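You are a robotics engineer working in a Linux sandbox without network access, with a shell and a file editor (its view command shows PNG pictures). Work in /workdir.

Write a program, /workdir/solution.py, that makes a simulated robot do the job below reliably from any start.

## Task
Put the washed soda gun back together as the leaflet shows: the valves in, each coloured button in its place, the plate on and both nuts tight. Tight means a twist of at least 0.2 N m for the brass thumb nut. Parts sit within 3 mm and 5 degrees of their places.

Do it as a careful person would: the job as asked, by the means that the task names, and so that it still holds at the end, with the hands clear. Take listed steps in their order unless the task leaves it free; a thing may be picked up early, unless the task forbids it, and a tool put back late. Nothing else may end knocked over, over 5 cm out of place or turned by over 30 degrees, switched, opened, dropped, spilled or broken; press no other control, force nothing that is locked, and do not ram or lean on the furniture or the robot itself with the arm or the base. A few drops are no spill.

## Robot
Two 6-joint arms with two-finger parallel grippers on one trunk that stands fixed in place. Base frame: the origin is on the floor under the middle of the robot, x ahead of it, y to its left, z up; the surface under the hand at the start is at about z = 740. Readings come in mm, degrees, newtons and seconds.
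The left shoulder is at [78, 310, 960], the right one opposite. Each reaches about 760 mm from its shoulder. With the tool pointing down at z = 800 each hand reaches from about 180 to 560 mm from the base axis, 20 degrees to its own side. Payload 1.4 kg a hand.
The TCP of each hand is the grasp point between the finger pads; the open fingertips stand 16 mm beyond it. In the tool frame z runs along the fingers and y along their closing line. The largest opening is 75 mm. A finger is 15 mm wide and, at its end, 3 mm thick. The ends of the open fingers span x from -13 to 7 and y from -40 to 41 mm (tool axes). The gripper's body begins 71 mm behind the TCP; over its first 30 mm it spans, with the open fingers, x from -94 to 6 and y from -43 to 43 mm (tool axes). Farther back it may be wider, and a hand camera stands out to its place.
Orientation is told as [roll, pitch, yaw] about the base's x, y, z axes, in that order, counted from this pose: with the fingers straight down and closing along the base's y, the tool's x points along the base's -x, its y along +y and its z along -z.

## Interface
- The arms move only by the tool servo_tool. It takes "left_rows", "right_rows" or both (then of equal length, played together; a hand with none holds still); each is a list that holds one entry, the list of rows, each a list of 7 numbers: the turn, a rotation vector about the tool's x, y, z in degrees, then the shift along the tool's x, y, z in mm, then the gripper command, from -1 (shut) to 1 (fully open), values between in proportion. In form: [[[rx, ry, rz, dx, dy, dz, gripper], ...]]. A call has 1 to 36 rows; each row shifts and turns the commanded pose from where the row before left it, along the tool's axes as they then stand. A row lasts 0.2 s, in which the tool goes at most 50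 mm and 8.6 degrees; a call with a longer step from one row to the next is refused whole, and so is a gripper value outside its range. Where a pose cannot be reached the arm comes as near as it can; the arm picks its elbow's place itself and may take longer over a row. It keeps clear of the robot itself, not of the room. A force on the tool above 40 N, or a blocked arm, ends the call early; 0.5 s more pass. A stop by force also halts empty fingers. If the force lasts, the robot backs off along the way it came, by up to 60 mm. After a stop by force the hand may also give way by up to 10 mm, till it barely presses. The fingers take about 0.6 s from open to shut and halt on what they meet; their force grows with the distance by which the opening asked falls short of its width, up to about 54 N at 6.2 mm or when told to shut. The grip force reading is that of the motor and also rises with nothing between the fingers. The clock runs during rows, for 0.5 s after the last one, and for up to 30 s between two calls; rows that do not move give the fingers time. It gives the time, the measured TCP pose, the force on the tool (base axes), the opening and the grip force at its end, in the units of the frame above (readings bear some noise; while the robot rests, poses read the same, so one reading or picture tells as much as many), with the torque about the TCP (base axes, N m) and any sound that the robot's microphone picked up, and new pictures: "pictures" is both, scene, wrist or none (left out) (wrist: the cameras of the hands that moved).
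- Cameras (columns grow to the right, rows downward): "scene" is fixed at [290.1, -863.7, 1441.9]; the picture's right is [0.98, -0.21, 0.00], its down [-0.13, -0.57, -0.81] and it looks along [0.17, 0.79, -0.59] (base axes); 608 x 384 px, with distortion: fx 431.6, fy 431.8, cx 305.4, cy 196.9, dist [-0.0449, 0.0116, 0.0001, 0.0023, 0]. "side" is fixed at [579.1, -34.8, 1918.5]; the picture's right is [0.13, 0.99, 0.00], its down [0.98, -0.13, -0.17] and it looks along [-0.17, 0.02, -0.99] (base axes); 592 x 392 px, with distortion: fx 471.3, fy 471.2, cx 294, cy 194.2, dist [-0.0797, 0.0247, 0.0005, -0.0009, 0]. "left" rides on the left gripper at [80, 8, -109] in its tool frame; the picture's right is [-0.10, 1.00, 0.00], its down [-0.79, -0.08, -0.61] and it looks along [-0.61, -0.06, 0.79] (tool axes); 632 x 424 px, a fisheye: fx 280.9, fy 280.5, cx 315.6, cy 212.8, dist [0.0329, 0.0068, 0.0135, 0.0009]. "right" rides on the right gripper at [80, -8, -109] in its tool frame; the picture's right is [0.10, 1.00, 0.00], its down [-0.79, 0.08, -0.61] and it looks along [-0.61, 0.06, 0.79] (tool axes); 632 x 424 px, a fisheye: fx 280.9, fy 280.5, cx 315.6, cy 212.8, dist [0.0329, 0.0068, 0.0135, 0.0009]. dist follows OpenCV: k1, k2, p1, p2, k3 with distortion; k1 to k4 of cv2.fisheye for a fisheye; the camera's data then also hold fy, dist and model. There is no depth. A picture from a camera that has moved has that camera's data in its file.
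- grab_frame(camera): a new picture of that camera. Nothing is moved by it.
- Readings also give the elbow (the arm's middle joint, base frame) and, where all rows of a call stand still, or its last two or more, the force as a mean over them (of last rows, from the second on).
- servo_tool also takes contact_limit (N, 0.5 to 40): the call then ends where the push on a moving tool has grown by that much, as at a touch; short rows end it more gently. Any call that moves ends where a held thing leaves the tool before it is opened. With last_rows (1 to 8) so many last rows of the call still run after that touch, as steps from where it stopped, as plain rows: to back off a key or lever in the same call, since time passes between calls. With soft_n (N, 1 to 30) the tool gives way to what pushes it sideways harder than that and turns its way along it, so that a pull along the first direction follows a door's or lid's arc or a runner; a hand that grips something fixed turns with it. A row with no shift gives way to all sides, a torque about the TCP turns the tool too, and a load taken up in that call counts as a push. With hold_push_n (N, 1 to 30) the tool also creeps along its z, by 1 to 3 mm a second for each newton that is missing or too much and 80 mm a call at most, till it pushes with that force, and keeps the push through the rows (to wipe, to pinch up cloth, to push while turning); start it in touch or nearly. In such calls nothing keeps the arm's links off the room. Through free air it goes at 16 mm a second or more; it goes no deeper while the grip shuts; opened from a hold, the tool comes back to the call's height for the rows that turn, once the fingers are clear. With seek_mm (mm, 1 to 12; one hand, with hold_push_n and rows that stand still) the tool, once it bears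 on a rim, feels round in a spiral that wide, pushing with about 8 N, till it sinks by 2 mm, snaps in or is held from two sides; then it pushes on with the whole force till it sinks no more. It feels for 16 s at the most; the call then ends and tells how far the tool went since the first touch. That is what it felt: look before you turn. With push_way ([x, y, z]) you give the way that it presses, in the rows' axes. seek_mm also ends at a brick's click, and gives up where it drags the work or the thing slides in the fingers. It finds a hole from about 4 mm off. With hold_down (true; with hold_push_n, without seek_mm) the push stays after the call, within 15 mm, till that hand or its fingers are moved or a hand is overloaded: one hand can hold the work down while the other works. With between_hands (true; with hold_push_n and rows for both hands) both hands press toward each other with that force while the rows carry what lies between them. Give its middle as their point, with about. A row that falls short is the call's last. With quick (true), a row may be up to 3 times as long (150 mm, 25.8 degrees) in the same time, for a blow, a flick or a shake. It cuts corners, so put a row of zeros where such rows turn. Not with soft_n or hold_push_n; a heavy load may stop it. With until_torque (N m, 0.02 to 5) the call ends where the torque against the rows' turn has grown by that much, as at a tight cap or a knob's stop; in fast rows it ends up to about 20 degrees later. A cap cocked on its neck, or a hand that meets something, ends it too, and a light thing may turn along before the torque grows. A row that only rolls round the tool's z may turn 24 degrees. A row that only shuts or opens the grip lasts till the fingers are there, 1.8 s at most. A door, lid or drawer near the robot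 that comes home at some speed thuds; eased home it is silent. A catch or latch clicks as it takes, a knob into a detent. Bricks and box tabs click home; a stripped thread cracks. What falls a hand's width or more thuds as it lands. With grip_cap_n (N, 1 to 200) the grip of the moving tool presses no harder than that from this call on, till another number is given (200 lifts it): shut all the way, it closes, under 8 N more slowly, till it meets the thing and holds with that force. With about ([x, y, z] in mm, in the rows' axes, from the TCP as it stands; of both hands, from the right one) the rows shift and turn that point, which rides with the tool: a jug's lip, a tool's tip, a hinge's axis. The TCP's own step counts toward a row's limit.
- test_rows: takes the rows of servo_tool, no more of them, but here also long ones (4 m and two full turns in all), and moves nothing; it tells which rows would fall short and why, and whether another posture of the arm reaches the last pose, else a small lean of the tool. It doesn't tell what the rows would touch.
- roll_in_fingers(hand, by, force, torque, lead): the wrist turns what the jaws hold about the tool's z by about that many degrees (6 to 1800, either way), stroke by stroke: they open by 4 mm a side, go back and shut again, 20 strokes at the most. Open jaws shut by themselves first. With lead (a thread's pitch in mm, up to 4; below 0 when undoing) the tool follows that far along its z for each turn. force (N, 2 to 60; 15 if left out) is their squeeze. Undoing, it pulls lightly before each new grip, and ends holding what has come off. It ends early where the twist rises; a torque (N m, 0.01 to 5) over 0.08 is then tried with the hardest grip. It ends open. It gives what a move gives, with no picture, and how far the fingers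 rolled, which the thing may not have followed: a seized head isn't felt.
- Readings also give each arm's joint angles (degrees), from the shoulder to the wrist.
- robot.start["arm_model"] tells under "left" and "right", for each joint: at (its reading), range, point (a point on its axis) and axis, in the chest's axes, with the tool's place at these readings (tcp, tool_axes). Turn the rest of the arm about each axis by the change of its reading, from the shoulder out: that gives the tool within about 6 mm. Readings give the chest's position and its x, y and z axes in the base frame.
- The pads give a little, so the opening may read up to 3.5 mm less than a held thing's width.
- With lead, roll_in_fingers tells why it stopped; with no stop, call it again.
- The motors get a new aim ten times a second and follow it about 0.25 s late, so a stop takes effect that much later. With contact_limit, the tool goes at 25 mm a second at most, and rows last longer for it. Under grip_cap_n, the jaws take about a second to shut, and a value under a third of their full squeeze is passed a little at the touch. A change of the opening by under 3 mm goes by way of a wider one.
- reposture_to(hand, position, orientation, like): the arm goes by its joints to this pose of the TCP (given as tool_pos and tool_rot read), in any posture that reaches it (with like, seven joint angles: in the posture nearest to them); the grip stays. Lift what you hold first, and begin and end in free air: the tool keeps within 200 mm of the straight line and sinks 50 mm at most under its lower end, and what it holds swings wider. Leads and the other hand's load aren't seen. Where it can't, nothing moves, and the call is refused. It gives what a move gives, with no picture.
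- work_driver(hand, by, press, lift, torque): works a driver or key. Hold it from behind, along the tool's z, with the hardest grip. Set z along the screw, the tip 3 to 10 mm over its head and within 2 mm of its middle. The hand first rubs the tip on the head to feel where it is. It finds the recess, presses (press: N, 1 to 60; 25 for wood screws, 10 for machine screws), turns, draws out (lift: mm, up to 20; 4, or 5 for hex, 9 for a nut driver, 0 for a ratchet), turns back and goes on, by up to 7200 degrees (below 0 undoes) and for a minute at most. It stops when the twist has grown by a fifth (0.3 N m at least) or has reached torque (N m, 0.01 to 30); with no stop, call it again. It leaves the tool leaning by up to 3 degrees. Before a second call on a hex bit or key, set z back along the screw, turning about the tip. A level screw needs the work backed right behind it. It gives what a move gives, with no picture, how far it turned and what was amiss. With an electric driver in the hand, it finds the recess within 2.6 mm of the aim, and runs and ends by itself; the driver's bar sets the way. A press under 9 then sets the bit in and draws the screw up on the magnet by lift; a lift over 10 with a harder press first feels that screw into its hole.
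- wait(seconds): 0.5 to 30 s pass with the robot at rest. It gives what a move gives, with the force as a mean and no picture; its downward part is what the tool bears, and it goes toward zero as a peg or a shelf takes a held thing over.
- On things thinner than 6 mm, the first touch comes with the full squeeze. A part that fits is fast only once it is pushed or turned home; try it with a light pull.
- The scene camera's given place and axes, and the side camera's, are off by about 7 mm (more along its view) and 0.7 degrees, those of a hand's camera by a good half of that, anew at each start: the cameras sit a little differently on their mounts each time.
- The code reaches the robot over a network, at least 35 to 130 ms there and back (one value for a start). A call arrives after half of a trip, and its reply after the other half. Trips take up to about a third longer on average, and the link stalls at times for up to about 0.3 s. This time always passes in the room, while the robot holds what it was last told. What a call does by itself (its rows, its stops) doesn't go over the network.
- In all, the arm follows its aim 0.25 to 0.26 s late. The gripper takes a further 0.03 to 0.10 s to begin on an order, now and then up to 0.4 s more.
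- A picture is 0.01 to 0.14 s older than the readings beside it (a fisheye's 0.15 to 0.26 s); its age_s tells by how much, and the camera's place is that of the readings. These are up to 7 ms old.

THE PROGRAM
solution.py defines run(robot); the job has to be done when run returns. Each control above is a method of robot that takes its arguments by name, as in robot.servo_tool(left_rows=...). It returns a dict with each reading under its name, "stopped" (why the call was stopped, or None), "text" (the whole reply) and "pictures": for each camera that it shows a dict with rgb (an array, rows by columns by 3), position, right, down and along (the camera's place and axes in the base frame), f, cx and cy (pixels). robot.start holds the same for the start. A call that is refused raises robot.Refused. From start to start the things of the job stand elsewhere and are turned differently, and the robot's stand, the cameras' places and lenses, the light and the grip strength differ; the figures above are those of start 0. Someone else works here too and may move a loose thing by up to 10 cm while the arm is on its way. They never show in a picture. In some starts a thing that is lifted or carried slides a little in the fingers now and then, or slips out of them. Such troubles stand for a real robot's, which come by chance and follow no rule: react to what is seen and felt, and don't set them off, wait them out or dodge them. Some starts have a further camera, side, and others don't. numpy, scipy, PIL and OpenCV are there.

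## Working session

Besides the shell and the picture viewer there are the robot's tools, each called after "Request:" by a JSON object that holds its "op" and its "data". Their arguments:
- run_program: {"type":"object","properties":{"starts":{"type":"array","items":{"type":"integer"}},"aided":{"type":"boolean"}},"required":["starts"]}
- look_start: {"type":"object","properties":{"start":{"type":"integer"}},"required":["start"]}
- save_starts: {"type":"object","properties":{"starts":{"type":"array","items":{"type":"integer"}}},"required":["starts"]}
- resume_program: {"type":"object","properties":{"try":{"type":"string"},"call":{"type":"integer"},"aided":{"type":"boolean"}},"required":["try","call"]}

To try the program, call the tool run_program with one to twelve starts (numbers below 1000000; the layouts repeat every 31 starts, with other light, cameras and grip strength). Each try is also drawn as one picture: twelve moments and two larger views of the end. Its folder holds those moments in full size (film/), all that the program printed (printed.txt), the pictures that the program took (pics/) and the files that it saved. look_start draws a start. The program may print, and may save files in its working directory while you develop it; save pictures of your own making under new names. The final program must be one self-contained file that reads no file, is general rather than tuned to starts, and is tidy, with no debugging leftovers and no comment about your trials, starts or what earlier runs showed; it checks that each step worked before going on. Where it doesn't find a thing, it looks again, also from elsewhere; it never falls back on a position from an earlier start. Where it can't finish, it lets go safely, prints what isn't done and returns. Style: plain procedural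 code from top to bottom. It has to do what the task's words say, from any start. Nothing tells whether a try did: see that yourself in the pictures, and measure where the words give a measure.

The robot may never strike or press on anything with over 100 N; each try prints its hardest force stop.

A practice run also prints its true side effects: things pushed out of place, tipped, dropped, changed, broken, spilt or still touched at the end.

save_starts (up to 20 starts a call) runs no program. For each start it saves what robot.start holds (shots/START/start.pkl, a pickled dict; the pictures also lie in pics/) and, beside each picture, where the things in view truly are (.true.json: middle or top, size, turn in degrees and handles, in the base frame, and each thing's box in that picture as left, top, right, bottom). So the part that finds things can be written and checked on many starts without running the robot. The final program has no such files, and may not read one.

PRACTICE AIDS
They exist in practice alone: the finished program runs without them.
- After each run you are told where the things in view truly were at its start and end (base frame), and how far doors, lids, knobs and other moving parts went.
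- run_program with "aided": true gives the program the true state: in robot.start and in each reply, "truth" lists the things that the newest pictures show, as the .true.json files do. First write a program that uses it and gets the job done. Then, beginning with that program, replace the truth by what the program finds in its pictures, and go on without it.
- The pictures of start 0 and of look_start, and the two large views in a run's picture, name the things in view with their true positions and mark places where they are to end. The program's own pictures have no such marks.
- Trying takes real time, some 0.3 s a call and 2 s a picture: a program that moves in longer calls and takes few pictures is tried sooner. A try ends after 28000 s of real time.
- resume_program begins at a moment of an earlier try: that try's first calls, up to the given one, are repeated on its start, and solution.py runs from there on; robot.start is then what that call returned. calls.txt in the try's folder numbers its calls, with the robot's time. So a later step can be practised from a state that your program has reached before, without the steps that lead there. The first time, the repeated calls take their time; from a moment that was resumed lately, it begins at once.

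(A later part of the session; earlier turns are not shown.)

```bash
cd /workdir; cat src/a_*.py src/e_*.py
```

```text
"""Puts the soda gun together: valves, coloured buttons, plate and two thumb nuts.

Lengths are in mm, angles in degrees, forces in N. A thing is a dict with its kind, its
place p and its axes R in the base frame; the z axis of a small part runs from foot to top.
"""
from types import SimpleNamespace

import cv2
import numpy as np
from scipy.fft import fft2, ifft2
from scipy.ndimage import grey_dilation
from scipy.optimize import linear_sum_assignment
from scipy.spatial.transform import Rotation

X, Y, Z = np.eye(3)
TABLE, BOARD, GUN_TOP = 740.0, 750.0, 838.0

# The arms: first joint, link lengths, the TCP as seen from the wrist, stiffness in N m per degree.
SHOULDER = {'left': np.array([60.0, 300.0, 960.0]), 'right': np.array([60.0, -300.0, 960.0])}
HANDS = list(SHOULDER)
UPPER_ARM, FOREARM, WRIST, FOREARM_BEND = 264.0, 252.3, 73.9, 13.77
WRIST_TO_TCP = np.array([44.4, 0.0, 166.2])
FINGERS_DOWN = np.diag([-1.0, 1.0, -1.0])
STIFFNESS = np.array([1.4, 1.4, 1.4, 0.175, 0.175, 0.175])
# How far the gears of each joint give when upper arm, forearm and hand are level, and when the hand points sideways.
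SAG = np.array([(0, 0.3, 0, 0, 0, 0), (0, 0.27, 0.06, 0, 0, 0), (0, 0.1, 0, 0.58, 0, 0), (0, 0, 0, 0, -0.85, 0)])
# How a shoulder usually stands off its place, as shift and turn, and how much that and the joints' offsets vary.
STANCE = np.array([0, 0, -0.5, 0, -0.95, 0])
ARM_DOUBT = [[0.4, 0.15, 0.25, 2.2, 1.5, 2.2], [9, 2.5, 1.5, 0.1, 0.22, 0.01]]

# A finger, in slices along the tool's z: z, x of its back edge, y of its inner and outer side. Its front is flat.
FINGER_FRONT = 6.6
FINGER = np.array([(-71, -94, 4, 24), (-50, -72, 3, 24), (-32, -51.5, 2.2, 16.3), (-20, -38.4, 1.6, 11.25),
                   (-12, -31.8, 1.2, 7.9), (-7, -27.7, 0.95, 6.7), (5, -17.2, 0.4, 4.7), (16.5, -3.5, -0.2, 2.7)])

# The gun as the leaflet shows it, x toward the hose. Ports and colours are in the leaflet's order.
PORTS = np.array([(x, y, 0.0) for y in (14, -14) for x in (-28, 0, 28)])
COLOURS = ['blue', 'brown', 'yellow', 'green', 'red', 'orange']
STUDS = np.array([(-58.0, 0, 0), (58.0, 0, 0)])
GUN_SIDE = [(-98, 12), (-95, 17), (-71, 31), (72, 31), (101, 15.5), (127, 15)]
SEATS = ([dict(kind='valve', name='valve %d' % (k + 1), place=port) for k, port in enumerate(PORTS)]
         + [dict(kind='button', name=colour + ' button', place=port, colour=colour) for port, colour in zip(PORTS, COLOURS)]
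         + [dict(kind='plate', name='plate', place=0 * X)]
         + [dict(kind='nut', name='nut %d' % (k + 1), place=stud) for k, stud in enumerate(STUDS)])
SEAT_ORDER = ['valve', 'button', 'plate', 'nut']
RACK_HOLES = np.array([(x, y, 18.0) for y in (35, 85) for x in (-275, -230, -185)])

# Things as upright prisms with round corners: x, y, bottom, top, half length, half width, corner radius.
SOLIDS = {kind: np.array(rows, float) for kind, rows in {
    'valve': [(0, 0, -13.5, 3.5, 4, 4, 4), (0, 0, 3.5, 13.5, 6, 6, 6)],
    'button': [(0, 0, -8.5, -7, 10.5, 10.5, 10.5), (0, 0, -7, 8, 8.45, 8.45, 8.45)],
    'nut': [(0, 0, -11, -0.7, 6.1, 6.1, 6.1), (0, 0, -0.7, 11, 12.6, 12.6, 12.6)],
    'plate': [(0, 0, -2.5, 2.5, 69, 29, 9)],
    'board': [(0, 0, -10, 0, 330, 150, 14), (-230, 60, 0, 18, 62, 42, 6), (-150, -70, 0, 9, 36, 22, 8)],
    'gun': [(0, 0, -27, 0, 98, 31, 30), (110, 0, -27, 0, 46, 15, 4), (25, 0, -87, -82, 123, 45, 1),
            (-50, 0, -82, -12, 8, 37, 1), (110, 0, -82, -8, 8, 22, 1), (-80, 0, -65, -27, 14, 14, 14),
            (-58, 0, 0, 23, 3, 3, 3), (58, 0, 0, 23, 3, 3, 3), (-58, 0, 0, 4, 6, 6, 6), (58, 0, 0, 4, 6, 6, 6)],
    'leaflet': [(0, 0, -40, 0, 210, 149, 1)],
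    'wall': [(0, 0, -100, 900, 200, 900, 1)],
    'stand': [(0, 0, -900, -25, 156, 440, 5), (60, 300, -100, 130, 85, 85, 85), (60, -300, -100, 130, 85, 85, 85)],
}.items()}
RADIUS = {'valve': 15, 'button': 14, 'nut': 17, 'plate': 75, 'board': 365, 'gun': 180, 'leaflet': 260, 'wall': 1300, 'stand': 520}

# Rims that show on the small parts: radius, height, weight.
RIMS = {
    'valve': [(3.0, -13.3, .3), (4.25, -9.3, .8), (4.25, -8.1, .5), (4.25, -2.15, .8), (4.25, -1.15, .5),
              (5.9, 3.5, .7), (5.8, 13.3, 1)],
    'button': [(10.5, -8.4, 1), (10.5, -7, .7), (8.35, 7.8, 1), (6.7, -8.5, 1.3)],
    'nut': [(6.2, -11, 1), (12.5, -0.5, .8), (12.4, 10.9, 1), (3.1, 11, 2), (3.1, -11, 2)],
}

job = SimpleNamespace()


class Trouble(Exception):
    """A step did not go as it should."""


# ---------------------------------------------------------------- geometry

def length(v):
    return np.sqrt((np.asarray(v) ** 2).sum(-1))


def unit(v):
    return v / (length(v)[..., None] + 1e-12)


def turn(v):
    """Rotation matrices of rotation vectors."""
    v = np.array(v, float)
    return Rotation.from_rotvec(v.reshape(-1, 3), degrees=True).as_matrix().reshape(v.shape[:-1] + (3, 3))


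def turn_of(R):
    return Rotation.from_matrix(R).as_rotvec(degrees=True)


def about(axis, angle):
    return turn(np.multiply.outer(angle, axis))


def swing(a, b):
    """The shortest rotation that takes direction a to direction b."""
    normal = np.cross(a, b)
    return about(unit(normal + 1e-9 * Y), np.degrees(np.arctan2(length(normal), (a * b).sum(-1))))


def rotated(R, v):
    return (R @ np.asarray(v)[..., None])[..., 0]


def combinations(*ranges):
    return [values.ravel() for values in np.meshgrid(*ranges, indexing='ij')]


def bearing(v):
    return np.degrees(np.arctan2(v[..., 1], v[..., 0]))


def angle_between(a, b):
    return np.degrees(np.arccos(np.clip((unit(a) * unit(b)).sum(-1), -1, 1)))


def attitude(heading, lean, side=0.0):
    """Tool axes with the fingers leaning from straight down toward the heading."""
    return about(Z, heading) @ about(X, side) @ about(Y, -np.asarray(lean)) @ FINGERS_DOWN


def arm_pose(joints):
    """The tool's place and axes as seen from the shoulder."""
    base, shoulder, elbow, flex, side, roll = np.moveaxis(joints, -1, 0)
    R = about(Z, base) @ about(Y, shoulder + elbow + flex - 180) @ about(X, side) @ FINGERS_DOWN @ about(Z, roll)
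    slopes = np.radians(np.stack([shoulder, shoulder + elbow - FOREARM_BEND, shoulder + elbow + flex], -1))
    out, up = 20 + np.sin(slopes) @ [UPPER_ARM, FOREARM, WRIST], np.cos(slopes) @ [UPPER_ARM, FOREARM, WRIST]
    wrist = np.stack([out * np.cos(np.radians(base)), out * np.sin(np.radians(base)), up], -1)
    return wrist + R @ WRIST_TO_TCP, R


def arm_joints(p, R):
    """Joint angles for tool poses seen from the shoulder, and how far (mm or degrees) they are from the arm's limits."""
    wrist = p - R @ WRIST_TO_TCP
    base = bearing(wrist)
    local = about(Z, -base) @ R
    side = np.degrees(np.arcsin(np.clip(local[..., 1, 2], -1, 1)))
    pitch = np.arctan2(local[..., 0, 2], -local[..., 2, 2])
    roll = np.degrees(np.arctan2(local[..., 1, 0], local[..., 1, 1]))
    out = length(wrist[..., :2]) - 20 - WRIST * np.sin(pitch)
    up = wrist[..., 2] + WRIST * np.cos(pitch)
    span = np.hypot(out, up)
    bend = np.arccos(np.clip((span ** 2 - UPPER_ARM ** 2 - FOREARM ** 2) / (2 * UPPER_ARM * FOREARM), -1, 1))
    shoulder = np.degrees(np.arctan2(out, up) - np.arctan2(FOREARM * np.sin(bend), UPPER_ARM + FOREARM * np.cos(bend)))
    elbow = np.degrees(bend) + FOREARM_BEND
    flex = 180 - np.degrees(pitch) - shoulder - elbow
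    room = np.min([UPPER_ARM + FOREARM - span, 118 - shoulder, shoulder + 88, 175 - elbow,
                   88 - abs(flex), 88 - abs(side), 118 - abs(roll)], axis=0)
    return np.stack([base, shoulder, elbow, flex, side, roll], -1), room


def shoulder_of(hand):
    stance = STANCE + job.errors[hand][1]
    return SHOULDER[hand] + stance[:3], turn(stance[3:])


def tool_pose(hand, joints):
    (place, axes), (p, R) = shoulder_of(hand), arm_pose(joints)
    return place + p @ axes.T, axes @ R


def joints_at(hand, p, R):
    place, axes = shoulder_of(hand)
    return arm_joints((p - place) @ axes, axes.T @ R)


def read_joints(reply, hand):
    roll, pitch, yaw = reply[hand + '_tool_rot']
    R = about(Z, yaw) @ about(Y, pitch) @ about(X, roll) @ FINGERS_DOWN
    return arm_joints(reply[hand + '_tool_pos'] - SHOULDER[hand], R)[0]


def joint_errors(hand, joints):
    """By how much the joints truly stand beyond what the motors read."""
    slopes = np.concatenate([np.cumsum(joints[..., 1:4], -1) - [0, FOREARM_BEND, 0], joints[..., 4:5]], -1)
    return job.errors[hand][0] + np.sin(np.radians(slopes)) @ SAG


def new_thing(kind, p, R):
    return dict(kind=kind, p=np.array(p, float), R=R, riders=[])


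def place_on(thing, local):
    return thing['p'] + np.asarray(local) @ thing['R'].T


def shift_thing(thing, shift, rotation):
    """Moves a thing, and all that is seated on it, and turns it about its own place."""
    centre = thing['p']
    for one in [thing] + thing['riders']:
        one['p'], one['R'] = centre + shift + rotation @ (one['p'] - centre), rotation @ one['R']


def outside(solids, local):
    """Signed distances of points, given from the middle of each prism, to these prisms."""
    flat = np.abs(local[..., :2]) - solids[:, 4:6] + solids[:, 6:]
    across = length(np.maximum(flat, 0)) + np.minimum(flat.max(-1), 0) - solids[:, 6]
    along = np.abs(local[..., 2]) - (solids[:, 3] - solids[:, 2]) / 2
    return np.hypot(np.maximum(across, 0), np.maximum(along, 0)) + np.minimum(np.maximum(across, along), 0)


def from_solids(thing, points):
    solids = SOLIDS[thing['kind']]
    middles = np.c_[solids[:, :2], solids[:, 2:4].mean(1)]
    return solids, ((points - thing['p']) @ thing['R'])[..., None, :] - middles


def distance_to(thing, points):
    return outside(*from_solids(thing, points)).min(-1)


def hidden_by(thing, points, eye):
    """Tells for each point whether the thing stands between it and the eye."""
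    solids, start = from_solids(thing, points)
    way = ((eye - points) @ thing['R'])[:, None] + 1e-9
    half = np.c_[solids[:, 4:6], (solids[:, 3] - solids[:, 2]) / 2] - 0.3
    middle, span = -start / way, half / np.abs(way)
    enter, leave = np.maximum((middle - span).max(-1), 0), np.minimum((middle + span).min(-1), 1)
    point, solid = crossed = np.nonzero(enter < leave)
    within = enter[crossed] + (leave - enter)[crossed] * np.array([[0.1], [0.5], [0.9]])
    hidden = np.zeros(len(points), bool)
    hidden[point[outside(solids[solid], start[crossed] + within[..., None] * way[point, 0]).min(0) < -0.3]] = True
    if thing['kind'] == 'plate':
        faces = start + (middle[..., 2:] + np.multiply.outer([-1, 1], span[..., 2:])) * way
        hidden &= length((faces - PORTS)[..., :2]).max(0).min(1) > 8
    return hidden


def ground_at(points):
    """Height of the table, or of the highest known face, under these points."""
    ground = np.full(points.shape[:-1], TABLE)
    for thing in (job.board, job.plate, job.gun):
        solids, local = from_solids(thing, points)
        top = points[..., 2:] - local[..., 2] + (solids[:, 3] - solids[:, 2]) / 2
        under = (outside(solids, local * [1, 1, 0]) < 0) & (top < points[..., 2:])
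        ground = np.maximum(ground, (top * under).max(-1))
    return ground


def resting_height(kind, axis):
    """How high the middle of a small part with this axis is over its lowest point."""
    solids = SOLIDS[kind]
    return (solids[:, 4:5] * length(axis[:2]) - solids[:, 2:4] * axis[2]).max()


# ---------------------------------------------------------------- planning grips

# Where each thing is gripped: height on its axis, how far the fingertips pass that, and its width there.
HOLDS = {'valve': (9.5, 3.5, 12), 'button': (3, 5, 17), 'nut': (5, 6, 25), 'plate': (0, 4, 58)}
FLANGE_HOLD, STUD_HOLD = (-7.7, 5, 21), (16, 8, 6)
# Height of each part's middle over the gun's top when it is put on, and how far it slides in on the way there.
SEATING = {'valve': (-3.7, 17.2), 'button': (9.2, 9.3), 'plate': (6.5, 19), 'nut': (26, 8)}
# How far from upright each part may be let go and still stand.
STEADY = {'valve': 3, 'button': 18, 'nut': 7, 'plate': 3}
LEANS = np.arange(-40, 51, 5.0)
# How far a part that cannot be gripped is raked in at a time.
RAKE = 45.0


def pad_point(lean, depth):
    """The point amid the pads that is this much higher than their lowest corner."""
    down = about(Y, lean) @ Z
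    tip = np.multiply.outer(1.5 + lean / 10, X) + 16.5 * Z
    lowest = np.maximum(down @ [FINGER_FRONT, 0, 16.5], down @ [-3.5, 0, 16.5])
    return tip + (lowest - (tip * down).sum(-1) - depth)[..., None] * down


def pose_costs(hand, p, R, width, things, headroom=40):
    """How awkward each of these poses is to come down to; infinite where it cannot be done."""
    room = np.minimum(joints_at(hand, p, R)[1], joints_at(hand, p + headroom * Z, R)[1])
    costs, fine = np.full(len(p), np.inf), np.flatnonzero(room > 3)
    balls = hand_balls(hand, width)
    for rise in (0, RISE / 2, RISE):
        crowd = crowding(balls, p[fine] + rise * Z, R[fine], things)
        costs[fine] = np.where(crowd < 0.72, (costs[fine] if rise else (14 / room[fine]) ** 2) + crowd ** 2, np.inf)
        fine = fine[crowd < 0.72]
    return costs


def grip_poses(part, heading, lean):
    """For hands that point these ways: the tool's poses, the part's axis once the jaws have squared it, and its width."""
    kind, R = part['kind'], attitude(heading, lean)
    height, depth, width = FLANGE_HOLD if kind == 'button' and tilt_of(part) > 135 else HOLDS[kind]
    axis = part['R'][:, 2] @ R
    endwise = np.abs(axis[..., 1:2]) > 0.8
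    contact = part['p'] + height * part['R'][:, 2] * (1 - axis[..., 1:2] ** 2)
    depth = np.minimum(depth, contact[..., 2] - ground_at(part['p']) - 1.8) if kind != 'plate' else depth
    squared = unit(axis * np.where(endwise, Y, X + Z))
    width = np.where(endwise[..., 0], np.ptp(SOLIDS[kind][:, 2:4]), width)
    return contact - rotated(R, pad_point(lean, depth)), R, squared, width


def mishaps(hand, p, R, middle, things):
    """The cost of grips that would pinch a neighbour of the part, or in which the gun hides it from the camera."""
    neighbours = [thing for thing in things if any(thing is part for part in job.loose)]
    costs = np.where(crowding(hand_balls(hand, 0), p, R, neighbours, 0) < 0.72, 0, np.inf)
    if any(thing is job.gun for thing in things):
        eyes = p + R @ job.mount[hand]['p']
        costs += 10 * np.any([hidden_by(job.gun, eyes + rise * Z, middle + offset) for rise in (0, 40)
                              for offset in 9 * axes_at(90, 90)], axis=0)
    return costs


def listed(hand, part, costs, **fields):
    """The ways to a part that can be taken, each as a dict, the handiest first; those like one that has failed come later."""
    for failed in job.failed_grips:
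        if failed['hand'] == hand and length(place_on(failed, failed['middle']) - part['p']) < 20:
            costs = costs + 6 * np.exp(-(length(turn_of(fields['R'] @ failed['R'].T)) / 30) ** 2)
    fields.update(cost=costs, middle=rotated(fields['R'].swapaxes(1, 2), part['p'] - fields['p']))
    return [dict({name: values[k] for name, values in fields.items()}, hand=hand) for k in np.argsort(costs) if costs[k] < np.inf]


def ways_to_hold(hand, part, things):
    """All grips that this hand can take on a loose part."""
    plate = part['kind'] == 'plate'
    heading, lean = combinations(bearing(part['R'][:, 0 if plate else 2]) + np.arange(0, 360, 180 if plate else 10), LEANS)
    p, R, axis, width = grip_poses(part, heading, lean)
    askew = angle_between(rotated(R, axis), part['R'][:, 2])
    opening = np.minimum(width + 12 + askew / 2, 75)
    costs = (askew / 12) ** 2 + (joints_at(hand, p, R)[0][:, 5] / 90) ** 2 + np.abs(axis[:, 1])
    for wide in np.unique(np.ceil(opening / 4) * 4):
        alike = np.ceil(opening / 4) * 4 == wide
        costs[alike] += pose_costs(hand, p[alike], R[alike], wide, things)
    fine = costs < np.inf
    costs[fine] += mishaps(hand, p[fine], R[fine], part['p'], things)
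    return listed(hand, part, costs, p=p, R=R, heading=heading, lean=lean, axis=axis, width=width, opening=opening)


def ways_to_rake(hand, part, things):
    """Ways to lay the shut fingers over a small part's far edge; rolled, so that the camera is aside, the hand reaches farther."""
    points = place_on(part, EDGES[part['kind']][:, :3])
    heading, lean, roll = combinations(bearing(part['p'] - SHOULDER[hand]) + np.arange(-20, 21, 10), (45, 50, 55, 60), (-90, 90))
    R, outward = attitude(heading, lean) @ about(Z, roll), about(Z, heading) @ X
    tips = part['p'] + outward * (((points - part['p']) @ outward.T).max(0) + 6)[:, None]
    tips[:, 2] = max(points[:, 2].max() - 12, ground_at(part['p']) + 3)
    p = tips - R @ [-2, 0, 16.5]
    costs = pose_costs(hand, p, R, 0, things) + pose_costs(hand, p - RAKE * outward + 10 * Z, R, 0, things)
    return listed(hand, part, costs, p=p, R=R, lean=lean, outward=outward, opening=0 * lean)


def distinct_grips(part):
    """The handiest grip of each hand for each way in which the part can sit in the fingers."""
    grips = {}
    for hand in HANDS:
        for grip in ways_to_hold(hand, part, obstacles([part])):
            along = grip['R'][:, 0] @ part['R'][:, 2] > 0 and tilt_of(part) > 15
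            grips.setdefault((hand, grip['lean'], along, round(grip['axis'][1])), grip)
    return list(grips.values())


def seated(seat):
    """A part as it stands when it has been put on this seat."""
    return new_thing(seat['kind'], place_on(job.gun, seat['place'] + SEATING[seat['kind']][0] * Z), job.gun['R'])


def ways_to_seat(grip, part, seat):
    """Tool axes that bring a gripped part to its seat on the gun, with their costs."""
    lean = np.degrees(np.arctan2(-grip['axis'][0], -grip['axis'][2]))
    if abs(grip['axis'][1]) > 0.5 or not -20 <= lean <= 32:
        return np.eye(3)[None], np.array([np.inf])
    R = job.gun['R'] @ attitude(np.arange(0, 360, 180 if part['kind'] == 'plate' else 10), lean)
    p = seated(seat)['p'] - R @ grip['middle']
    costs = pose_costs(grip['hand'], p, R, grip['width'] + 5, obstacles([part]), SEATING[part['kind']][1] + 45)
    return R, costs + ((lean - 8) / 14) ** 2 + (joints_at(grip['hand'], p, R)[0][:, 5] / 90) ** 2


def plan_seating(part, seat):
    """The best way to take a part straight to its seat, as its cost, the grip and the tool's axes there."""
    best = np.inf, None, None
    for grip in distinct_grips(part):
        R, costs = ways_to_seat(grip, part, seat)
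        if grip['cost'] + costs.min() < best[0]:
            best = grip['cost'] + costs.min(), grip, R[costs.argmin()]
    return best


def from_shoulders(points):
    return np.array([length((points - SHOULDER[hand])[..., :2]) for hand in HANDS])


def free_spots(part, shunned):
    """Places to set a part down, with their costs: flat, in the open and near a hand that also reaches the gun."""
    x, y = combinations(np.arange(300, 520, 20.0), np.arange(-420, 420, 20.0))
    spots, size = np.c_[x, y, 0 * x + 780], RADIUS[part['kind']]
    grounds = np.array([ground_at(spots + (size + 12) * way) for way in axes_at(90, 45)])
    spots[:, 2] = ground_at(spots)
    gaps = [distance_to(one, spots + 10 * Z) for one in job.loose if one is not part]
    gaps += [distance_to(gun, spots + 10 * Z) - 45 for gun in [job.gun, *shunned]]
    gap = np.min(gaps, axis=0) - size
    reach = np.maximum(from_shoulders(spots) - 430, 0) + np.maximum(330 - from_shoulders(spots), 0)
    reach += 2 * np.maximum(from_shoulders(job.gun['p']) - 530, 0)[:, None] * (not shunned)
    costs = (reach.min(0) / 40) ** 2 + np.maximum(70 - gap, 0) / 20 + np.maximum(360 - x, 0) / 30 + 2 * (spots[:, 2] < BOARD - 3)
    fine = (np.abs(grounds - spots[:, 2]).max(0) < 1) & (spots[:, 2] < BOARD + 3) & (gap > 15)
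    fine &= (((spots - job.board['p']) @ job.board['R'])[:, 1] > -150) & (distance_to(job.board, spots) < 60)
    return spots[fine], costs[fine]


def can_be_raised(part, middles, axes):
    """Tells for places of a lying part whether a hand can take it so that it stands up when the hand leans the other way."""
    both = attitude(bearing(axes) + 180, 45), attitude(bearing(axes), -40)
    return np.any([np.maximum(*(pose_costs(hand, middles + 11 * Z, R, width, obstacles([part])) for width in (0, 40))) < 2.5
                   for hand in HANDS for R in both], axis=0)


def way_to_set_down(grip, part, upright, spots, spot_costs):
    """How to set a gripped part down on its foot or its side: the cost, the tool's axes and the place of the part."""
    kind, hand = part['kind'], grip['hand']
    tilts = angle_between(attitude(0, LEANS) @ grip['axis'], Z)
    amiss = tilts / STEADY[kind] if upright else np.abs(tilts - LYING_TILT.get(kind, np.inf)) / 28
    merit = 2 * amiss + (LEANS / 70) ** 2
    if amiss[merit.argmin()] > 1 or not len(spots):
        return np.inf, None, None
    handy = np.argsort(spot_costs + np.maximum(from_shoulders(spots)[HANDS.index(hand)] - 430, 0) / 40)[:80:3]
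    k, heading = combinations(handy, np.arange(-120, 121, 20))
    R = attitude(heading, LEANS[merit.argmin()] + 0 * heading)
    axes = R @ grip['axis']
    middles = spots[k] + resting_height(kind, axes[0]) * Z
    p = middles - R @ grip['middle']
    costs = pose_costs(hand, p + Z, R, grip['width'] + 14, obstacles([part]))
    costs += merit.min() + spot_costs[k] + (joints_at(hand, p, R)[0][:, 5] / 90) ** 2
    costs += 0 if upright else np.where(can_be_raised(part, middles, axes), 50, 70 if tilt_of(part) > 135 else np.inf)
    return costs.min(), R[costs.argmin()], middles[costs.argmin()]


def plan_relay(part, shunned=()):
    """The best grip to stand a part on a free spot or, failing that, to lay it there so that it can then be stood up."""
    spots, best = free_spots(part, shunned), (np.inf, None)
    grips = sorted(distinct_grips(part), key=lambda grip: grip['cost'])
    for upright in (True, False) if tilt_of(part) > 15 else (True,):
        for grip in grips:
            if grip['cost'] + 50 * (not upright) < best[0]:
                best = min(best, (grip['cost'] + way_to_set_down(grip, part, upright, *spots)[0], grip), key=lambda way: way[0])
    return best[1]


# ---------------------------------------------------------------- planning where the gun goes
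# The gun is too heavy to carry. Eased up by one stud it trails after the hand like a cart; places
# and directions on the table are complex numbers here.

TRAIL = {0: 140.0, 1: -70.0}


def flat(points):
    return points[..., 0] + 1j * points[..., 1]


def gap_to_gun(centre, way, points):
    """How far points on the table are from the gun's foot, for each of its poses."""
    local = (points - centre[..., None]) / way[..., None]
    return np.hypot(np.maximum(np.abs(local.real - 25) - 123, 0), np.maximum(np.abs(local.imag) - 45, 0))


def trailed(stud, pulls):
    """The gun's places and directions after each 10 mm by which a stud is drawn these ways."""
    start, end = flat(place_on(job.gun, [STUDS[stud], TRAIL[stud] * X]))
    centres, ways = [], []
    for step in range(25):
        head = start + 10 * step * pulls
        way = (end - head) / np.abs(end - head) * np.sign(TRAIL[stud])
        end = head + way * (TRAIL[stud] - STUDS[stud, 0])
        centres, ways = centres + [head - way * STUDS[stud, 0]], ways + [way]
    return np.array(centres), np.array(ways)


def on_board(centre, way):
    """The corners of the gun's foot in the board's axes, for each of its poses."""
    corners = centre[..., None] + way[..., None] * np.array([-98 + 45j, -98 - 45j, 148 + 45j, 148 - 45j])
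    return (corners - flat(job.board['p'])) / flat(job.board['R'][:, 0])


def overhang(centre, way):
    """How far each corner of the gun's foot is beyond the board's edge."""
    corners = on_board(centre, way)
    return np.maximum(np.abs(corners.real) - SOLIDS['board'][0, 4], np.abs(corners.imag) - SOLIDS['board'][0, 5])


def climbing(centres, ways):
    """Tells for each of the gun's poses on its way whether a foot is about to come up onto the board."""
    over = overhang(centres, ways)
    return ((over > -10) & (over < 45) & (np.gradient(over, axis=0) < -0.5) & (over[0] > 0)).any(-1)


def corridors(grips):
    """Some of the handier of these ways to a part, each as the low balls of the hand: places and radii."""
    least = min((grip['cost'] for grip in grips), default=0)
    grips, found = [grip for grip in grips if grip['cost'] < least + 6], []
    for grip in grips[::len(grips) // 12 + 1]:
        balls = hand_balls(grip['hand'], grip['opening'])[::-1]
        balls = np.vstack([balls[:13], balls[13::6]])
        low = place_on(grip, balls[:, :3])[:, 2] - balls[:, 3] < GUN_TOP + 25
        found.append((flat(place_on(grip, balls[low, :3])), balls[low, 3]))
    return found


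def without_gun(ways_to, part, hands):
    things = obstacles([part, job.gun, *job.gun['riders']])
    return [way for hand in hands for way in ways_to(hand, part, things)]


def bars(centre, way, ways_in):
    """Tells for each of the gun's poses whether there are ways to a part and it bars them all."""
    barred = np.full(centre.shape, bool(ways_in))
    for places, radii in ways_in:
        barred &= (gap_to_gun(centre, way, places) - radii).min(-1) < 10
    return barred


def gun_costs(centre, way, ways_to_plate):
    """How unhandy the gun is at these poses: for both hands, and for one of those that can bring the plate."""
    reach = np.array([np.abs(centre - flat(SHOULDER[hand])) for hand in HANDS])
    over, for_plate = np.stack([centre.real, centre.imag, np.full(centre.shape, GUN_TOP + 75)], -1), -np.inf
    for hand, ways_in in ways_to_plate.items():
        room = np.max([joints_at(hand, over, attitude(np.angle(way, deg=True) + flip, 15))[1] for flip in (0, 180)], axis=0)
        for_plate = np.maximum(for_plate, np.minimum(room, 15) - 20 * bars(centre, way, ways_in))
    cost = np.maximum(reach.min(0) - 470, 0) / 8 + np.maximum(reach.max(0) - 500, 0) / 25 + np.maximum(420 - centre.real, 0) / 10
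    cost += 0.5 * (overhang(centre, way).max(-1) > 10) + 9 * (on_board(centre, way).imag.min(-1) < -150)
    return cost + (15 - for_plate) / 2


def grips_on_stud(stud, shift):
    """The best hand and tool axes to draw a stud this far, with their cost."""
    heading, lean = combinations(np.arange(-90, 91, 15), np.arange(10, 51, 10.0))
    R, best = attitude(heading, lean), (np.inf, None, None)
    p = place_on(job.gun, STUDS[stud] + STUD_HOLD[0] * Z) - rotated(R, pad_point(lean, STUD_HOLD[1]))
    for hand in HANDS:
        costs = pose_costs(hand, p, R, 22, obstacles()) + (lean / 30) ** 2 + (joints_at(hand, p, R)[0][:, 5] / 50) ** 2
        costs[np.minimum(joints_at(hand, p + shift, R)[1], joints_at(hand, p + 2 * RISE * Z, R)[1]) < 14] = np.inf
        best = (costs.min(), hand, (heading[costs.argmin()], lean[costs.argmin()])) if costs.min() < best[0] else best
    return best


def plan_drag(least_gain):
    """The pull that makes the gun handiest, if one gains enough: stud, shift, the gun's poses and the parts in its way."""
    parts = [part for part in job.loose if part is not job.plate]
    ways_in = [corridors(without_gun(ways_to_hold, part, HANDS) or without_gun(ways_to_rake, part, HANDS)) for part in parts]
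    ways_to_plate = {hand: corridors([grip for grip in without_gun(ways_to_hold, part, [hand]) if 0 <= grip['lean'] <= 25])
                     for hand in HANDS for part in job.loose if part is job.plate}
    ways_to_plate = {hand: ways for hand, ways in ways_to_plate.items() if ways} or dict.fromkeys(HANDS, [])
    fixed = [place_on(job.board, top_outline(solid, 15)[:, :3]) for solid in SOLIDS['board'][1:]]
    fixed += [place_on(part, top_outline(SOLIDS['plate'][0], 15)[:, :3]) for part in job.loose if part is job.plate]
    pulls, options = np.exp(1j * np.radians(np.arange(0, 360, 15))), []
    for stud in (0, 1):
        centre, way = trailed(stud, pulls)
        cost, barred = gun_costs(centre, way, ways_to_plate), np.stack([bars(centre, way, ways) for ways in ways_in], -1)
        gaps = gap_to_gun(centre, way, flat(np.array([part['p'] for part in parts]))) - [RADIUS[part['kind']] for part in parts]
        swept = np.logical_or.accumulate(gaps < np.minimum(gaps[0, 0] - 3, 15 + 12 * climbing(centre, way)[..., None]))
        now = cost[0, 0] + 8 * barred[0, 0].sum()
        cost += 8 * (barred & ~swept).sum(-1) + 0.7 * swept.sum(-1) + 1.5 + 0.7 * stud + np.arange(25)[:, None] / 25
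        cost += sum(10 * (np.abs(pulls - pull) < 0.4) for failed, pull in job.failed_pulls if failed == stud)
        gaps = gap_to_gun(centre, way, flat(np.vstack(fixed)))
        cost[np.logical_or.accumulate((gaps < np.minimum(gaps[0, 0] - 1, 18)).any(-1)) | (swept & barred[0, 0]).any(-1)] = np.inf
        cost[:2] = cost[:, (pulls / way[0]).real * np.sign(TRAIL[stud]) > 0.3] = np.inf
        options += [(cost[k, i], stud, 10 * k * np.array([pulls[i].real, pulls[i].imag, 0]), centre[:k + 1, i], way[:k + 1, i], swept[k, i])
                    for k, i in zip(*np.nonzero(cost < now - least_gain))]
    trace('gun cost', now, 'barred', barred[0, 0].sum(), 'options', len(options))  #DEV
    for cost, stud, shift, centres, ways, swept in sorted(options, key=lambda option: option[0])[:150]:
        if grips_on_stud(stud, shift)[0] < np.inf:
            poses = [new_thing('gun', [c.real, c.imag, GUN_TOP], about(Z, np.angle(w, deg=True))) for c, w in zip(centres, ways)]
            trace('drag', cost, stud, shift, 'to', poses[-1]['p'], bearing(poses[-1]['R'][:, 0]), 'blockers', swept.sum())  #DEV
            return stud, shift, poses[::-2], [part for part, hit in zip(parts, swept) if hit]
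    return None
```

```bash
cd /workdir; cat src/f_*.py | head -400
```

```text
# ---------------------------------------------------------------- getting to know the table

# Where the left hand first looks from: x, y, z, heading, lean. The right hand does so mirrored.
SURVEY = [(290, 330, 980, 0, 5), (440, 330, 970, 0, 12), (450, 100, 970, -20, 12), (300, 100, 980, -20, 5)]
# Each colour as red over green, green over blue and brightness, all as logarithms.
HUES = {'blue': (-0.54, -0.46, -0.24), 'brown': (0.45, 0.26, -0.74), 'yellow': (0.22, 1.11, -0.37),
        'green': (-0.78, 0.60, -0.43), 'red': (1.18, 0.02, -0.18), 'orange': (0.64, 0.80, -0.06)}
# Down at their work the arms hang this much lower than the views from above make out.
DROOP = 1.4
EVERYWHERE, ATTEMPTS = 1000, 7
ATTEMPTS = 3  #DEV
# A nut runs down this many degrees, 1 mm a turn, and is taken to be tight at this twist in N m.
THREAD, TIGHT = 2160, 0.4


def begin(robot):
    job.robot, job.reply, job.hand, job.held, job.grip, job.loose = robot, robot.start, 'left', None, None, []
    job.errors, job.lag = {hand: np.zeros((2, 6)) for hand in HANDS}, {}
    job.command, job.width, job.mount, job.drags, job.overviews = {}, {}, {}, 0, 0
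    job.failed_grips, job.failed_pulls = [], []
    job.stand = new_thing('stand', 900 * Z, np.eye(3))
    # Till they have been found, the large things are kept far under the floor.
    job.board, job.plate, job.gun, job.leaflet, job.wall = (new_thing(kind, -5000 * Z, np.eye(3))
                                                            for kind in ('board', 'plate', 'gun', 'leaflet', 'wall'))
    for hand in HANDS:
        (p, R), picture = arm_pose(read_joints(robot.start, hand)), robot.start['pictures'][hand]
        axes = turn(turn_of(np.array([picture['right'], picture['down'], picture['along']]).T))
        job.mount[hand] = dict(p=(picture['position'] - SHOULDER[hand] - p) @ R, R=R.T @ axes)
        job.width[hand] = min(75, robot.start[hand + '_width'])
        take_command(hand)


def overview(hand):
    """Views of the hand's half of the table from high up, from somewhat elsewhere each time."""
    side, aside = np.sign(SHOULDER[hand][1]), (0, 1, -1)[job.overviews // 2 % 3]
    job.overviews += 1
    views = [follow(hand, [joints_for(hand, np.array([x, side * (y + 40 * aside), z]), attitude(side * (heading + 15 * aside), lean))],
                    8, picture=True) for x, y, z, heading, lean in SURVEY]
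    follow(hand, [PARKED[hand]])
    return views


def calibrate(views, reaches):
    doubts = [[30, 30, 0.1, 0.05, 0.05, 8], [5, 5, 0.5, 0.2, 0.2, 5], [5, 5, 3, 2, 2, 5]]
    shares = adjust(views, [job.board, job.plate, job.gun], doubts, reaches, calibrate=True)
    trace('calibrate', shares, 'gun', job.gun['p'], bearing(job.gun['R'][:, 0]), *[e.ravel() for e in job.errors.values()])  #DEV
    return shares


def survey():
    """Looks the table over with both hands, finds everything on it and calibrates arms and cameras on the large things."""
    views, boards, job.overviews = [], [], job.overviews + job.overviews % 2
    for hand in HANDS:
        follow(hand, [PARKED[hand]])
    for hand in HANDS:
        own = overview(hand)
        find_mount(hand, own + [new_view(hand, job.robot.start)])
        boards.append(find_board(hand, own))
        views += own
    job.board = max(boards, key=lambda found: found[1])[0]
    for hand, (board, _) in zip(HANDS, boards):
        job.errors[hand][1, 0] += np.clip(job.board['p'][0] - board['p'][0], -30, 30)
    for view in views:
        aim(view)
    adjust(views, [job.board], [30, 30, 0.1, 0.05, 0.05, 8], (20, 14, 10, 7, 5, 4, 3), calibrate=True)
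    job.plate, job.gun = locate('plate', views, BOARD + 14, 2.5), locate('gun', views, GUN_TOP, 2.0)
    fit_gun(views, [])
    if calibrate(views, (4, 3, 2, 2, 1.5)).min() < 0.3:
        raise Trouble('board, plate and gun are not all in sight')
    job.leaflet, job.loose, job.focus = find_leaflet(views), [job.plate], job.gun['p']
    job.wall = new_thing('wall', place_on(job.board, -790 * X), job.board['R'])
    look_round(views, likely_spots([study(view) for view in views], job.board['p'], EVERYWHERE), job.board['p'], EVERYWHERE, 12)
    calibrate(views, (14, 10, 7, 5, 4, 3, 2, 2, 1.5))
    if not fit_gun(views, [locate('gun', views, GUN_TOP, 2.0)]):
        raise Trouble('the gun is not in sight')
    calibrate(views, (5, 4, 3, 2, 2, 1.5))
    find_parts(views, job.board['p'], EVERYWHERE)
    job.stand['p'][0] = max(job.errors[hand][1, 0] for hand in HANDS)
    for hand in HANDS:
        job.errors[hand][1, 2] -= DROOP
    shift_thing(job.gun, -DROOP * Z, np.eye(3))


def fit_gun(views, guesses):
    """Fits the gun, with all that is on it, from where it was and from these guesses, each also end for end and a port off.

    Tells whether the best of these fits is a good one.
    """
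    fitted, shares = [], []
    for guess in [job.gun] + guesses:
        for angle, slide in zip(*combinations((0, 180), (0, -28, 28))):
            gun = dict(job.gun, riders=[dict(rider) for rider in job.gun['riders']])
            shift_thing(gun, place_on(guess, slide * X) - gun['p'], guess['R'] @ about(Z, angle) @ gun['R'].T)
            share = adjust(views, [gun], [8, 8, 2, 1.2, 1.2, 6], (12, 8, 5, 3, 2))[0]
            ends = adjust(views, [new_thing('gun ends', gun['p'], gun['R'])], [1, 1, 1, 0.3, 0.3, 0.5], (3, 2), [gun])[0]
            fitted, shares = fitted + [gun], shares + [share + 0.5 * ends]
    best = fitted[int(np.argmax(shares))]
    shift_thing(job.gun, best['p'] - job.gun['p'], best['R'] @ job.gun['R'].T)
    trace('fit gun', np.array(shares), job.gun['p'], bearing(job.gun['R'][:, 0]), true_near(views[-1], 'gun', job.gun['p']))  #DEV
    return max(shares) > 0.48


def look_round(views, spots, centre, radius, count):
    """Adds close views of what has been seen least round a place, above all of these spots."""
    grid = table_grid(30.0).reshape(-1, 3)
    grid = grid[(length((grid - centre)[:, :2]) < radius) & may_hold_part(grid)]
    points = np.vstack([grid, *spots])
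    worth = np.r_[0.15 * np.exp(-distance_to(job.board, grid) / 50), 8 / (8 + np.arange(len(spots)))]
    apart = length(points[:, None] - points)
    seen = sum((sight_weights(view, points) ** 2 for view in views), 0 * worth)
    for _ in range(count if len(points) else 0):
        need = worth * np.exp(-2 * seen)
        k = (need * (np.exp(-(apart / 90) ** 2) @ need)).argmax()
        view = look_at(points[k], 185, [view for view in views if sight_weights(view, points[k:k + 1])[0] > 0.5])
        trace('look round', points[k], need[k], view and (view['hand'], length(view['eye'] - points[k])))  #DEV
        seen += 0.5 * np.exp(-(apart[k] / 40) ** 2) + (sight_weights(view, points) ** 2 if view else 0)
        views += [view] if view else []


def find_parts(views, centre, radius):
    """Finds the lacking parts round a place; while any still lack, it looks again and is content with less."""
    for least in (0.45, 0.4, 0.33):
        spots = gather(views, centre, radius, least)
        if not lacking():
            return
        look_round(views, spots, centre, radius, 4)
    gather(views, centre, radius, FAINT)
    gather(views, job.gun['p'], 130, 0.4, GUN_TOP + 15 - BOARD)


def looks_at(point, distance, earlier=()):
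    views = []
    for _ in range(2):
        views += filter(None, [look_at(point, distance, [*earlier, *views])])
    if not views:
        raise Trouble('there is no good place to look from')
    return views


def refind_gun():
    """Finds the gun anew, from further sides if need be, and then the board; returns the views that show the gun."""
    earlier = []
    for distance in (210, 260, 210):
        views = looks_at(job.gun['p'] + 30 * Z, distance, earlier)
        if fit_gun(views, [locate('gun', some, GUN_TOP, 2.0) for some in (views, views[:1], views[-1:])]):
            refind_board(views + [view for view in [look_at(place_on(job.board, RACK_HOLES.mean(0)), 230)] if view])
            return views
        earlier += views
    raise Trouble('the gun is not in sight')


def refind_board(views):
    """The board lies loose and may have slid, with all that stands on it."""
    board, doubts, reaches = dict(job.board), [15, 15, 0.1, 0.05, 0.05, 2], (40, 28, 20, 14, 10, 7, 4, 3)
    share = adjust(views, [board], doubts, reaches, [job.gun])[0]
    if share < 0.25:
        park(job.hand)
        views = overview('left') + overview('right')
        board = locate('board', views, BOARD, 8)
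        share = adjust(views, [board], doubts, reaches, [job.gun])[0]
    trace('board moved', board['p'] - job.board['p'], turn_of(board['R'] @ job.board['R'].T), share, len(views))  #DEV
    if share > 0.25 and length(board['p'] - job.board['p']) > 7:
        job.board['riders'] = [part for part in job.loose if ground_at(part['p']) > BOARD - 3]
        shift_thing(job.board, board['p'] - job.board['p'], board['R'] @ job.board['R'].T)
        job.board['riders'] = []


def refind_plate():
    views = looks_at(job.plate['p'] + 10 * Z, 260)
    guesses = [locate('plate', views, top, 2.5) for top in (BOARD + 14, BOARD + 5, TABLE + 5, GUN_TOP + 22)]
    shares = [adjust(views, [guess], [5, 5, 3, 4, 4, 5], (7, 5, 3, 2, 1.5), [job.gun])[0] for guess in guesses]
    job.plate.update(guesses[int(np.argmax(shares))])
    trace('refind plate', shares, job.plate['p'], tilt_of(job.plate))  #DEV


def refind_parts(places):
    """Finds anew the small parts round these places, and then all that still lack."""
    places, views = np.array(places) * [1, 1, 0] + (BOARD + 10) * Z, []
    job.loose = [part for part in job.loose if part is job.plate or length((part['p'] - places)[:, :2]).min() > 110]
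    for place, radius, count in [(place, 150, 4) for place in places] + [(places[0], EVERYWHERE, 10)]:
        if lacking():
            look_round(views, [place], place, radius, count)
            find_parts(views, place, radius)


def loose(kind):
    return [part for part in job.loose if part['kind'] == kind]


def forget(part):
    job.loose = [one for one in job.loose if one is not part]


def part_on(seat):
    return next((part for part in job.gun['riders'] if part['seat'] is seat), None)


def parts_for(seat):
    """The loose parts that suit a seat; the buttons are first shared out among the open colours as fits best."""
    parts = loose(seat['kind'])
    if seat['kind'] != 'button':
        return parts
    colours = [one['colour'] for one in SEATS if 'colour' in one and not part_on(one)]
    misfit = np.array([[length((part['hue'] - HUES[name]) / [0.1, 0.12, 0.35]) for part in parts] for name in colours])
    rows, columns = linear_sum_assignment(misfit.reshape(len(colours), -1) ** 2)
    return [parts[k] for row, k in zip(rows, columns)
            if colours[row] == seat['colour'] and (len(parts) == len(colours) or misfit[row, k] < 2.5)]


# ---------------------------------------------------------------- keeping things in sight

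def sight_part(view, part, span):
    """Fits a resting part in a close view; tells whether it is there and as the plan took it to be."""
    if part is job.plate:
        found = dict(part)
        there = adjust([view], [found], [span, span, 1, 0.5, 0.5, 3], np.geomspace(1.5 * span, 1.5, 8), obstacles([part]))[0] > 0.4
        trace('plate', found['p'], there, true_near(view, 'plate', part['p']))  #DEV
    else:
        views, others = [study(view)], [job.board, job.gun]
        for other in job.loose:
            if 0 < length(other['p'] - part['p']) < 60 and other is not job.plate:
                blot_out(views, other)
        turns = np.arange(-4 * span, 4 * span + 1, span) if 15 < tilt_of(part) < 165 else [0]
        found = polish(views, best_match(views, [dict(part, R=about(Z, a) @ part['R']) for a in turns], span, 1, others), others)
        reverse = best_match(views, [dict(found, R=swing(Z, -found['R'][:, 2]))], 5, 1, others)
        trace('sight', found['kind'], found['p'], 'moved', found['p'] - part['p'], 'tilt', tilt_of(found), found['score'], 'reverse', reverse['score'], true_near(view, part['kind'], part['p']))  #DEV
        there = found['score'] > max(FAINT, reverse['score'] - 0.03)
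        # A glancing view tells little of the part's distance.
        sight = unit(part['p'] - view['eye'])
        found['p'] = found['p'] - sight * [1, 1, 0] * ((found['p'] - part['p']) @ sight) * max(0, 1 - (sight[2] / 0.35) ** 2)
    if there:
        part.update(found)
    return there


def sight_gun(view):
    """Fits the gun in a close view, starting from the height and tilt at which it rests."""
    was = job.gun['p']  #DEV
    height, up = job.gun['rest']
    shift_thing(job.gun, (height - job.gun['p'][2]) * Z, swing(job.gun['R'][:, 2], up))
    share = adjust([view], [job.gun], [4, 4, 1, 0.2, 0.2, 2], (14, 10, 7, 5, 3.5, 2.5, 2, 1.5), [job.held] if job.held else [])[0]
    trace('gun', job.gun['p'], 'moved', job.gun['p'] - was, 'tilt', tilt_of(job.gun), share)  #DEV
    if share < 0.28:
        raise Trouble('the gun is not where it was')


def carry_with(pose):
    job.held.update(p=place_on(pose, job.grip['p']), R=pose['R'] @ job.grip['R'])


def note_grip(pose):
    job.grip.update(p=(job.held['p'] - pose['p']) @ pose['R'], R=pose['R'].T @ job.held['R'])


def sight_held(view, search=False):
    """Fits the part in the fingers; a search in free air also finds one that has slid or swung there."""
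    part, across = job.held, view['R'][:, 1]
    was, share = job.grip['p'], 0  #DEV
    if view['width'] < 4:
        raise Trouble('the %s has left the fingers' % part['kind'])
    carry_with(view)
    if part is job.plate:
        guesses = [dict(part, R=about(across, a) @ part['R']) for a in (0, -6, 6, -13, 13, -22, 22)]
        shares = [adjust([view], [one], [3, 1, 3, 1, 4, 1], (10, 6, 4, 2.5, 1.5), [job.gun], axes=view['R'])[0] for one in guesses]
        part.update(guesses[int(np.argmax(shares))])
        share = max(shares)  #DEV
    else:
        if search:
            search_held(view, across)
        adjust([view], [part], [0.5, 0.3, 0.5, 0.5, 0.8 + search, 0.5], (2, 1.5), [job.gun], axes=view['R'])
    note_grip(view)
    trace('held', job.grip['p'], 'axis', job.grip['R'][:, 2], 'moved', job.grip['p'] - was, share, 'at', part['p'], true_near(view, part['kind'], part['p']))  #DEV


def search_held(view, across):
    """A picture does not tell the part's distance, so one that has moved since it was first seen is taken to have sunk."""
    part, views = job.held, [study(view)]
    plane = unit(np.cross(across, part['p'] - view['eye'])), 0.1 * across
    here = best_match(views, [part], 1 if 'seen' in job.grip else 3, 0.5, plane=plane)
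    moved = best_match(views, [dict(part, R=about(across, a) @ part['R']) for a in (0, -10, 10, -20, 20, -35, 35)],
                       9, 0.6, plane=(Z if 'seen' in job.grip else plane[0], plane[1]))
    trace('held scores', here['score'], moved['score'], length(moved['p'] - part['p']), length(turn_of(moved['R'] @ part['R'].T)))  #DEV
    part.update(moved if moved['score'] > max(0.3, here['score'] + 0.15) else here)
    job.grip['seen'] = True


def presence(views, part, seat):
    """How clearly views show a part on a seat: over 0 if it is there, under 0 if it is not."""
    gun = dict(job.gun, riders=[one for one in job.gun['riders'] if one is not part])
    if seat['kind'] == 'plate':
        return adjust(views, [dict(part)], 0.2, (2, 1.5), [gun])[0] - 0.5
    score = best_match([study(view) for view in views], [part], 1.5, 0.75, [gun, *gun['riders']])['score']
    if seat['kind'] == 'valve':
        return score + 0.15 - adjust(views, [new_thing('port', place_on(gun, seat['place']), gun['R'])], 0.4, (2, 1.5), [gun])[0]
    return score - 0.08


# ---------------------------------------------------------------- handling

def centre_jaws(hand, shift):
    """Moves the jaws sideways by rolling the wrist, which follows small steps best."""
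    goal, short = joints_of(hand)[5] + shift / np.radians(WRIST_TO_TCP[0]), 0
    for _ in range(4):
        before, short = short, goal - joints_of(hand)[5]
        if abs(short) < 0.5:
            break
        start = commanded(hand)[5] if before * short > 0 else goal - short + np.sign(short) * PLAY[5]
        follow(hand, [np.r_[commanded(hand)[:5], start + short]])


def shut_on(hand, width):
    set_opening(hand, 0)
    if not width - 4.5 < job.reply[hand + '_width'] < width + 3:
        raise Trouble('the fingers did not shut on the thing as they should')


def take(part, grip):
    """Grips a loose part and lifts it, unless a closer look shows that this grip will not do; tells whether it did."""
    hand, facing = grip['hand'], 0 if part is job.plate else 2
    offset, job.focus = grip['heading'] - bearing(part['R'][:, facing]), part['p']
    job.failed_grips.append(grip)
    if not sight_part(travel(hand, grip['p'] + 40 * Z, grip['R'], grip['opening']), part, 12):
        raise Trouble('a %s is not where it was' % part['kind'])
    for _ in range(4):
        heading = offset + bearing(part['R'][:, facing]) if part is job.plate or 15 < tilt_of(part) < 165 else grip['heading']
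        p, R, axis, width = grip_poses(part, heading, grip['lean'])
        if (joints_at(hand, p + RISE * Z, R)[1] < 1 or joints_at(hand, p, R)[1] < 2
                or crowding(hand_balls(hand, grip['opening']), p[None], R[None], obstacles([part])) > 0.95):
            trace('REPLAN')  #DEV
            lift(hand, 35, False)
            return False
        lower(hand, p, R)
        view = look(hand)
        sight_part(view, part, 5)
        miss = grip_poses(part, heading, grip['lean'])[0] - view['p']
        trace('take miss', miss)  #DEV
        if abs(miss[2]) < 2 and length(miss[:2]) < 3:
            break
    centre_jaws(hand, miss @ view['R'][:, 1])
    shut_on(hand, width)
    forget(part)
    pose, sign = pose_of(hand), np.sign(part['R'][:, 1] @ R[:, 1])
    R = np.array([np.cross(sign * Y, axis), sign * Y, axis]).T if part is job.plate else swing(Z, axis)
    job.held, job.grip = part, dict(hand=hand, p=(part['p'] - pose['p']) @ pose['R'] * [1, 0, 1], R=R, width=width,
                                    origin=(pose['R'], part['p']))
    sight_held(lift(hand, 35), True)
    job.failed_grips.pop()
    return True


def let_go(gap):
    """Opens the fingers this far on each side and lifts the hand off; returns the view from there."""
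    hand, width = job.grip['hand'], job.grip['width']
    job.held = job.grip = None
    follow(hand, [joints_of(hand)] * 2, width + 2 * gap)
    return lift(hand, 35)


def set_down(shunned=()):
    """Sets the held part down on a free spot, upright if it can be, or else where it was taken from."""
    part, hand = job.held, job.grip['hand']
    grip, spots = dict(job.grip, axis=job.grip['R'][:, 2], middle=job.grip['p']), free_spots(part, shunned)
    cost, R, place = min((way_to_set_down(grip, part, upright, *spots) for upright in (True, False)), key=lambda way: way[0])
    R, place = (R, place) if cost < np.inf else job.grip['origin']
    trace('set down', cost, place, angle_between(R @ grip['axis'], Z))  #DEV
    travel(hand, place - R @ job.grip['p'] + 45 * Z, R)
    axis = R @ job.grip['R'][:, 2]
    if angle_between(axis, Z) < STEADY[part['kind']] + 3:
        R, axis = swing(axis, Z) @ R, Z
    p = np.r_[place[:2], ground_at(place) + resting_height(part['kind'], axis)] - R @ job.grip['p']
    lower(hand, p + 8 * Z, R, 2.5)
    follow(hand, descent(hand, p - 2 * Z, R) + [joints_for(hand, p + job.lag[hand] - 2 * Z, R, -push * Z) for push in (1, 2.5, 2.5)])
    carry_with(pose_of(hand))
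    if part is not job.plate:
        rests = Z if angle_between(axis, Z) < 25 else about(Z, bearing(axis)) @ about(Y, LYING_TILT[part['kind']]) @ Z
        part.update(part_at(part['kind'], part['p'], rests, ground_at(place)))
    job.loose.append(part)
    if not sight_part(let_go(7), part, 12):
        raise Trouble('a %s has not stayed as it was set down' % part['kind'])


def rake(part):
    """Draws a part toward the robot under the shut fingers and finds it anew; tells whether there was a way to."""
    ways = [way for hand in HANDS for way in ways_to_rake(hand, part, obstacles([part])) if part is not job.plate]
    if not ways:
        return False
    way, job.focus = min(ways, key=lambda way: way['cost']), part['p']
    hand, R = way['hand'], way['R']
    trace('RAKE', part['kind'], part['p'], tilt_of(part), hand, way['lean'], way['cost'], joints_at(hand, way['p'], R))  #DEV
    job.failed_grips.append(way)
    if not sight_part(travel(hand, way['p'] + 45 * Z, R, 2), part, 12):
        raise Trouble('a %s is not where it was' % part['kind'])
    p = part['p'] - R @ way['middle']
    lower(hand, p + 20 * Z, R, 3, 20)
    trace('before rake', true_near(look(hand), part['kind'], part['p']))  #DEV
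    p = p + job.lag[hand]
    follow(hand, line(hand, p + 20 * Z, p, R, 4) + line(hand, p, p - RAKE * way['outward'], R, 3))
    trace('after rake', true_near(look(hand), part['kind'], part['p']))  #DEV
```

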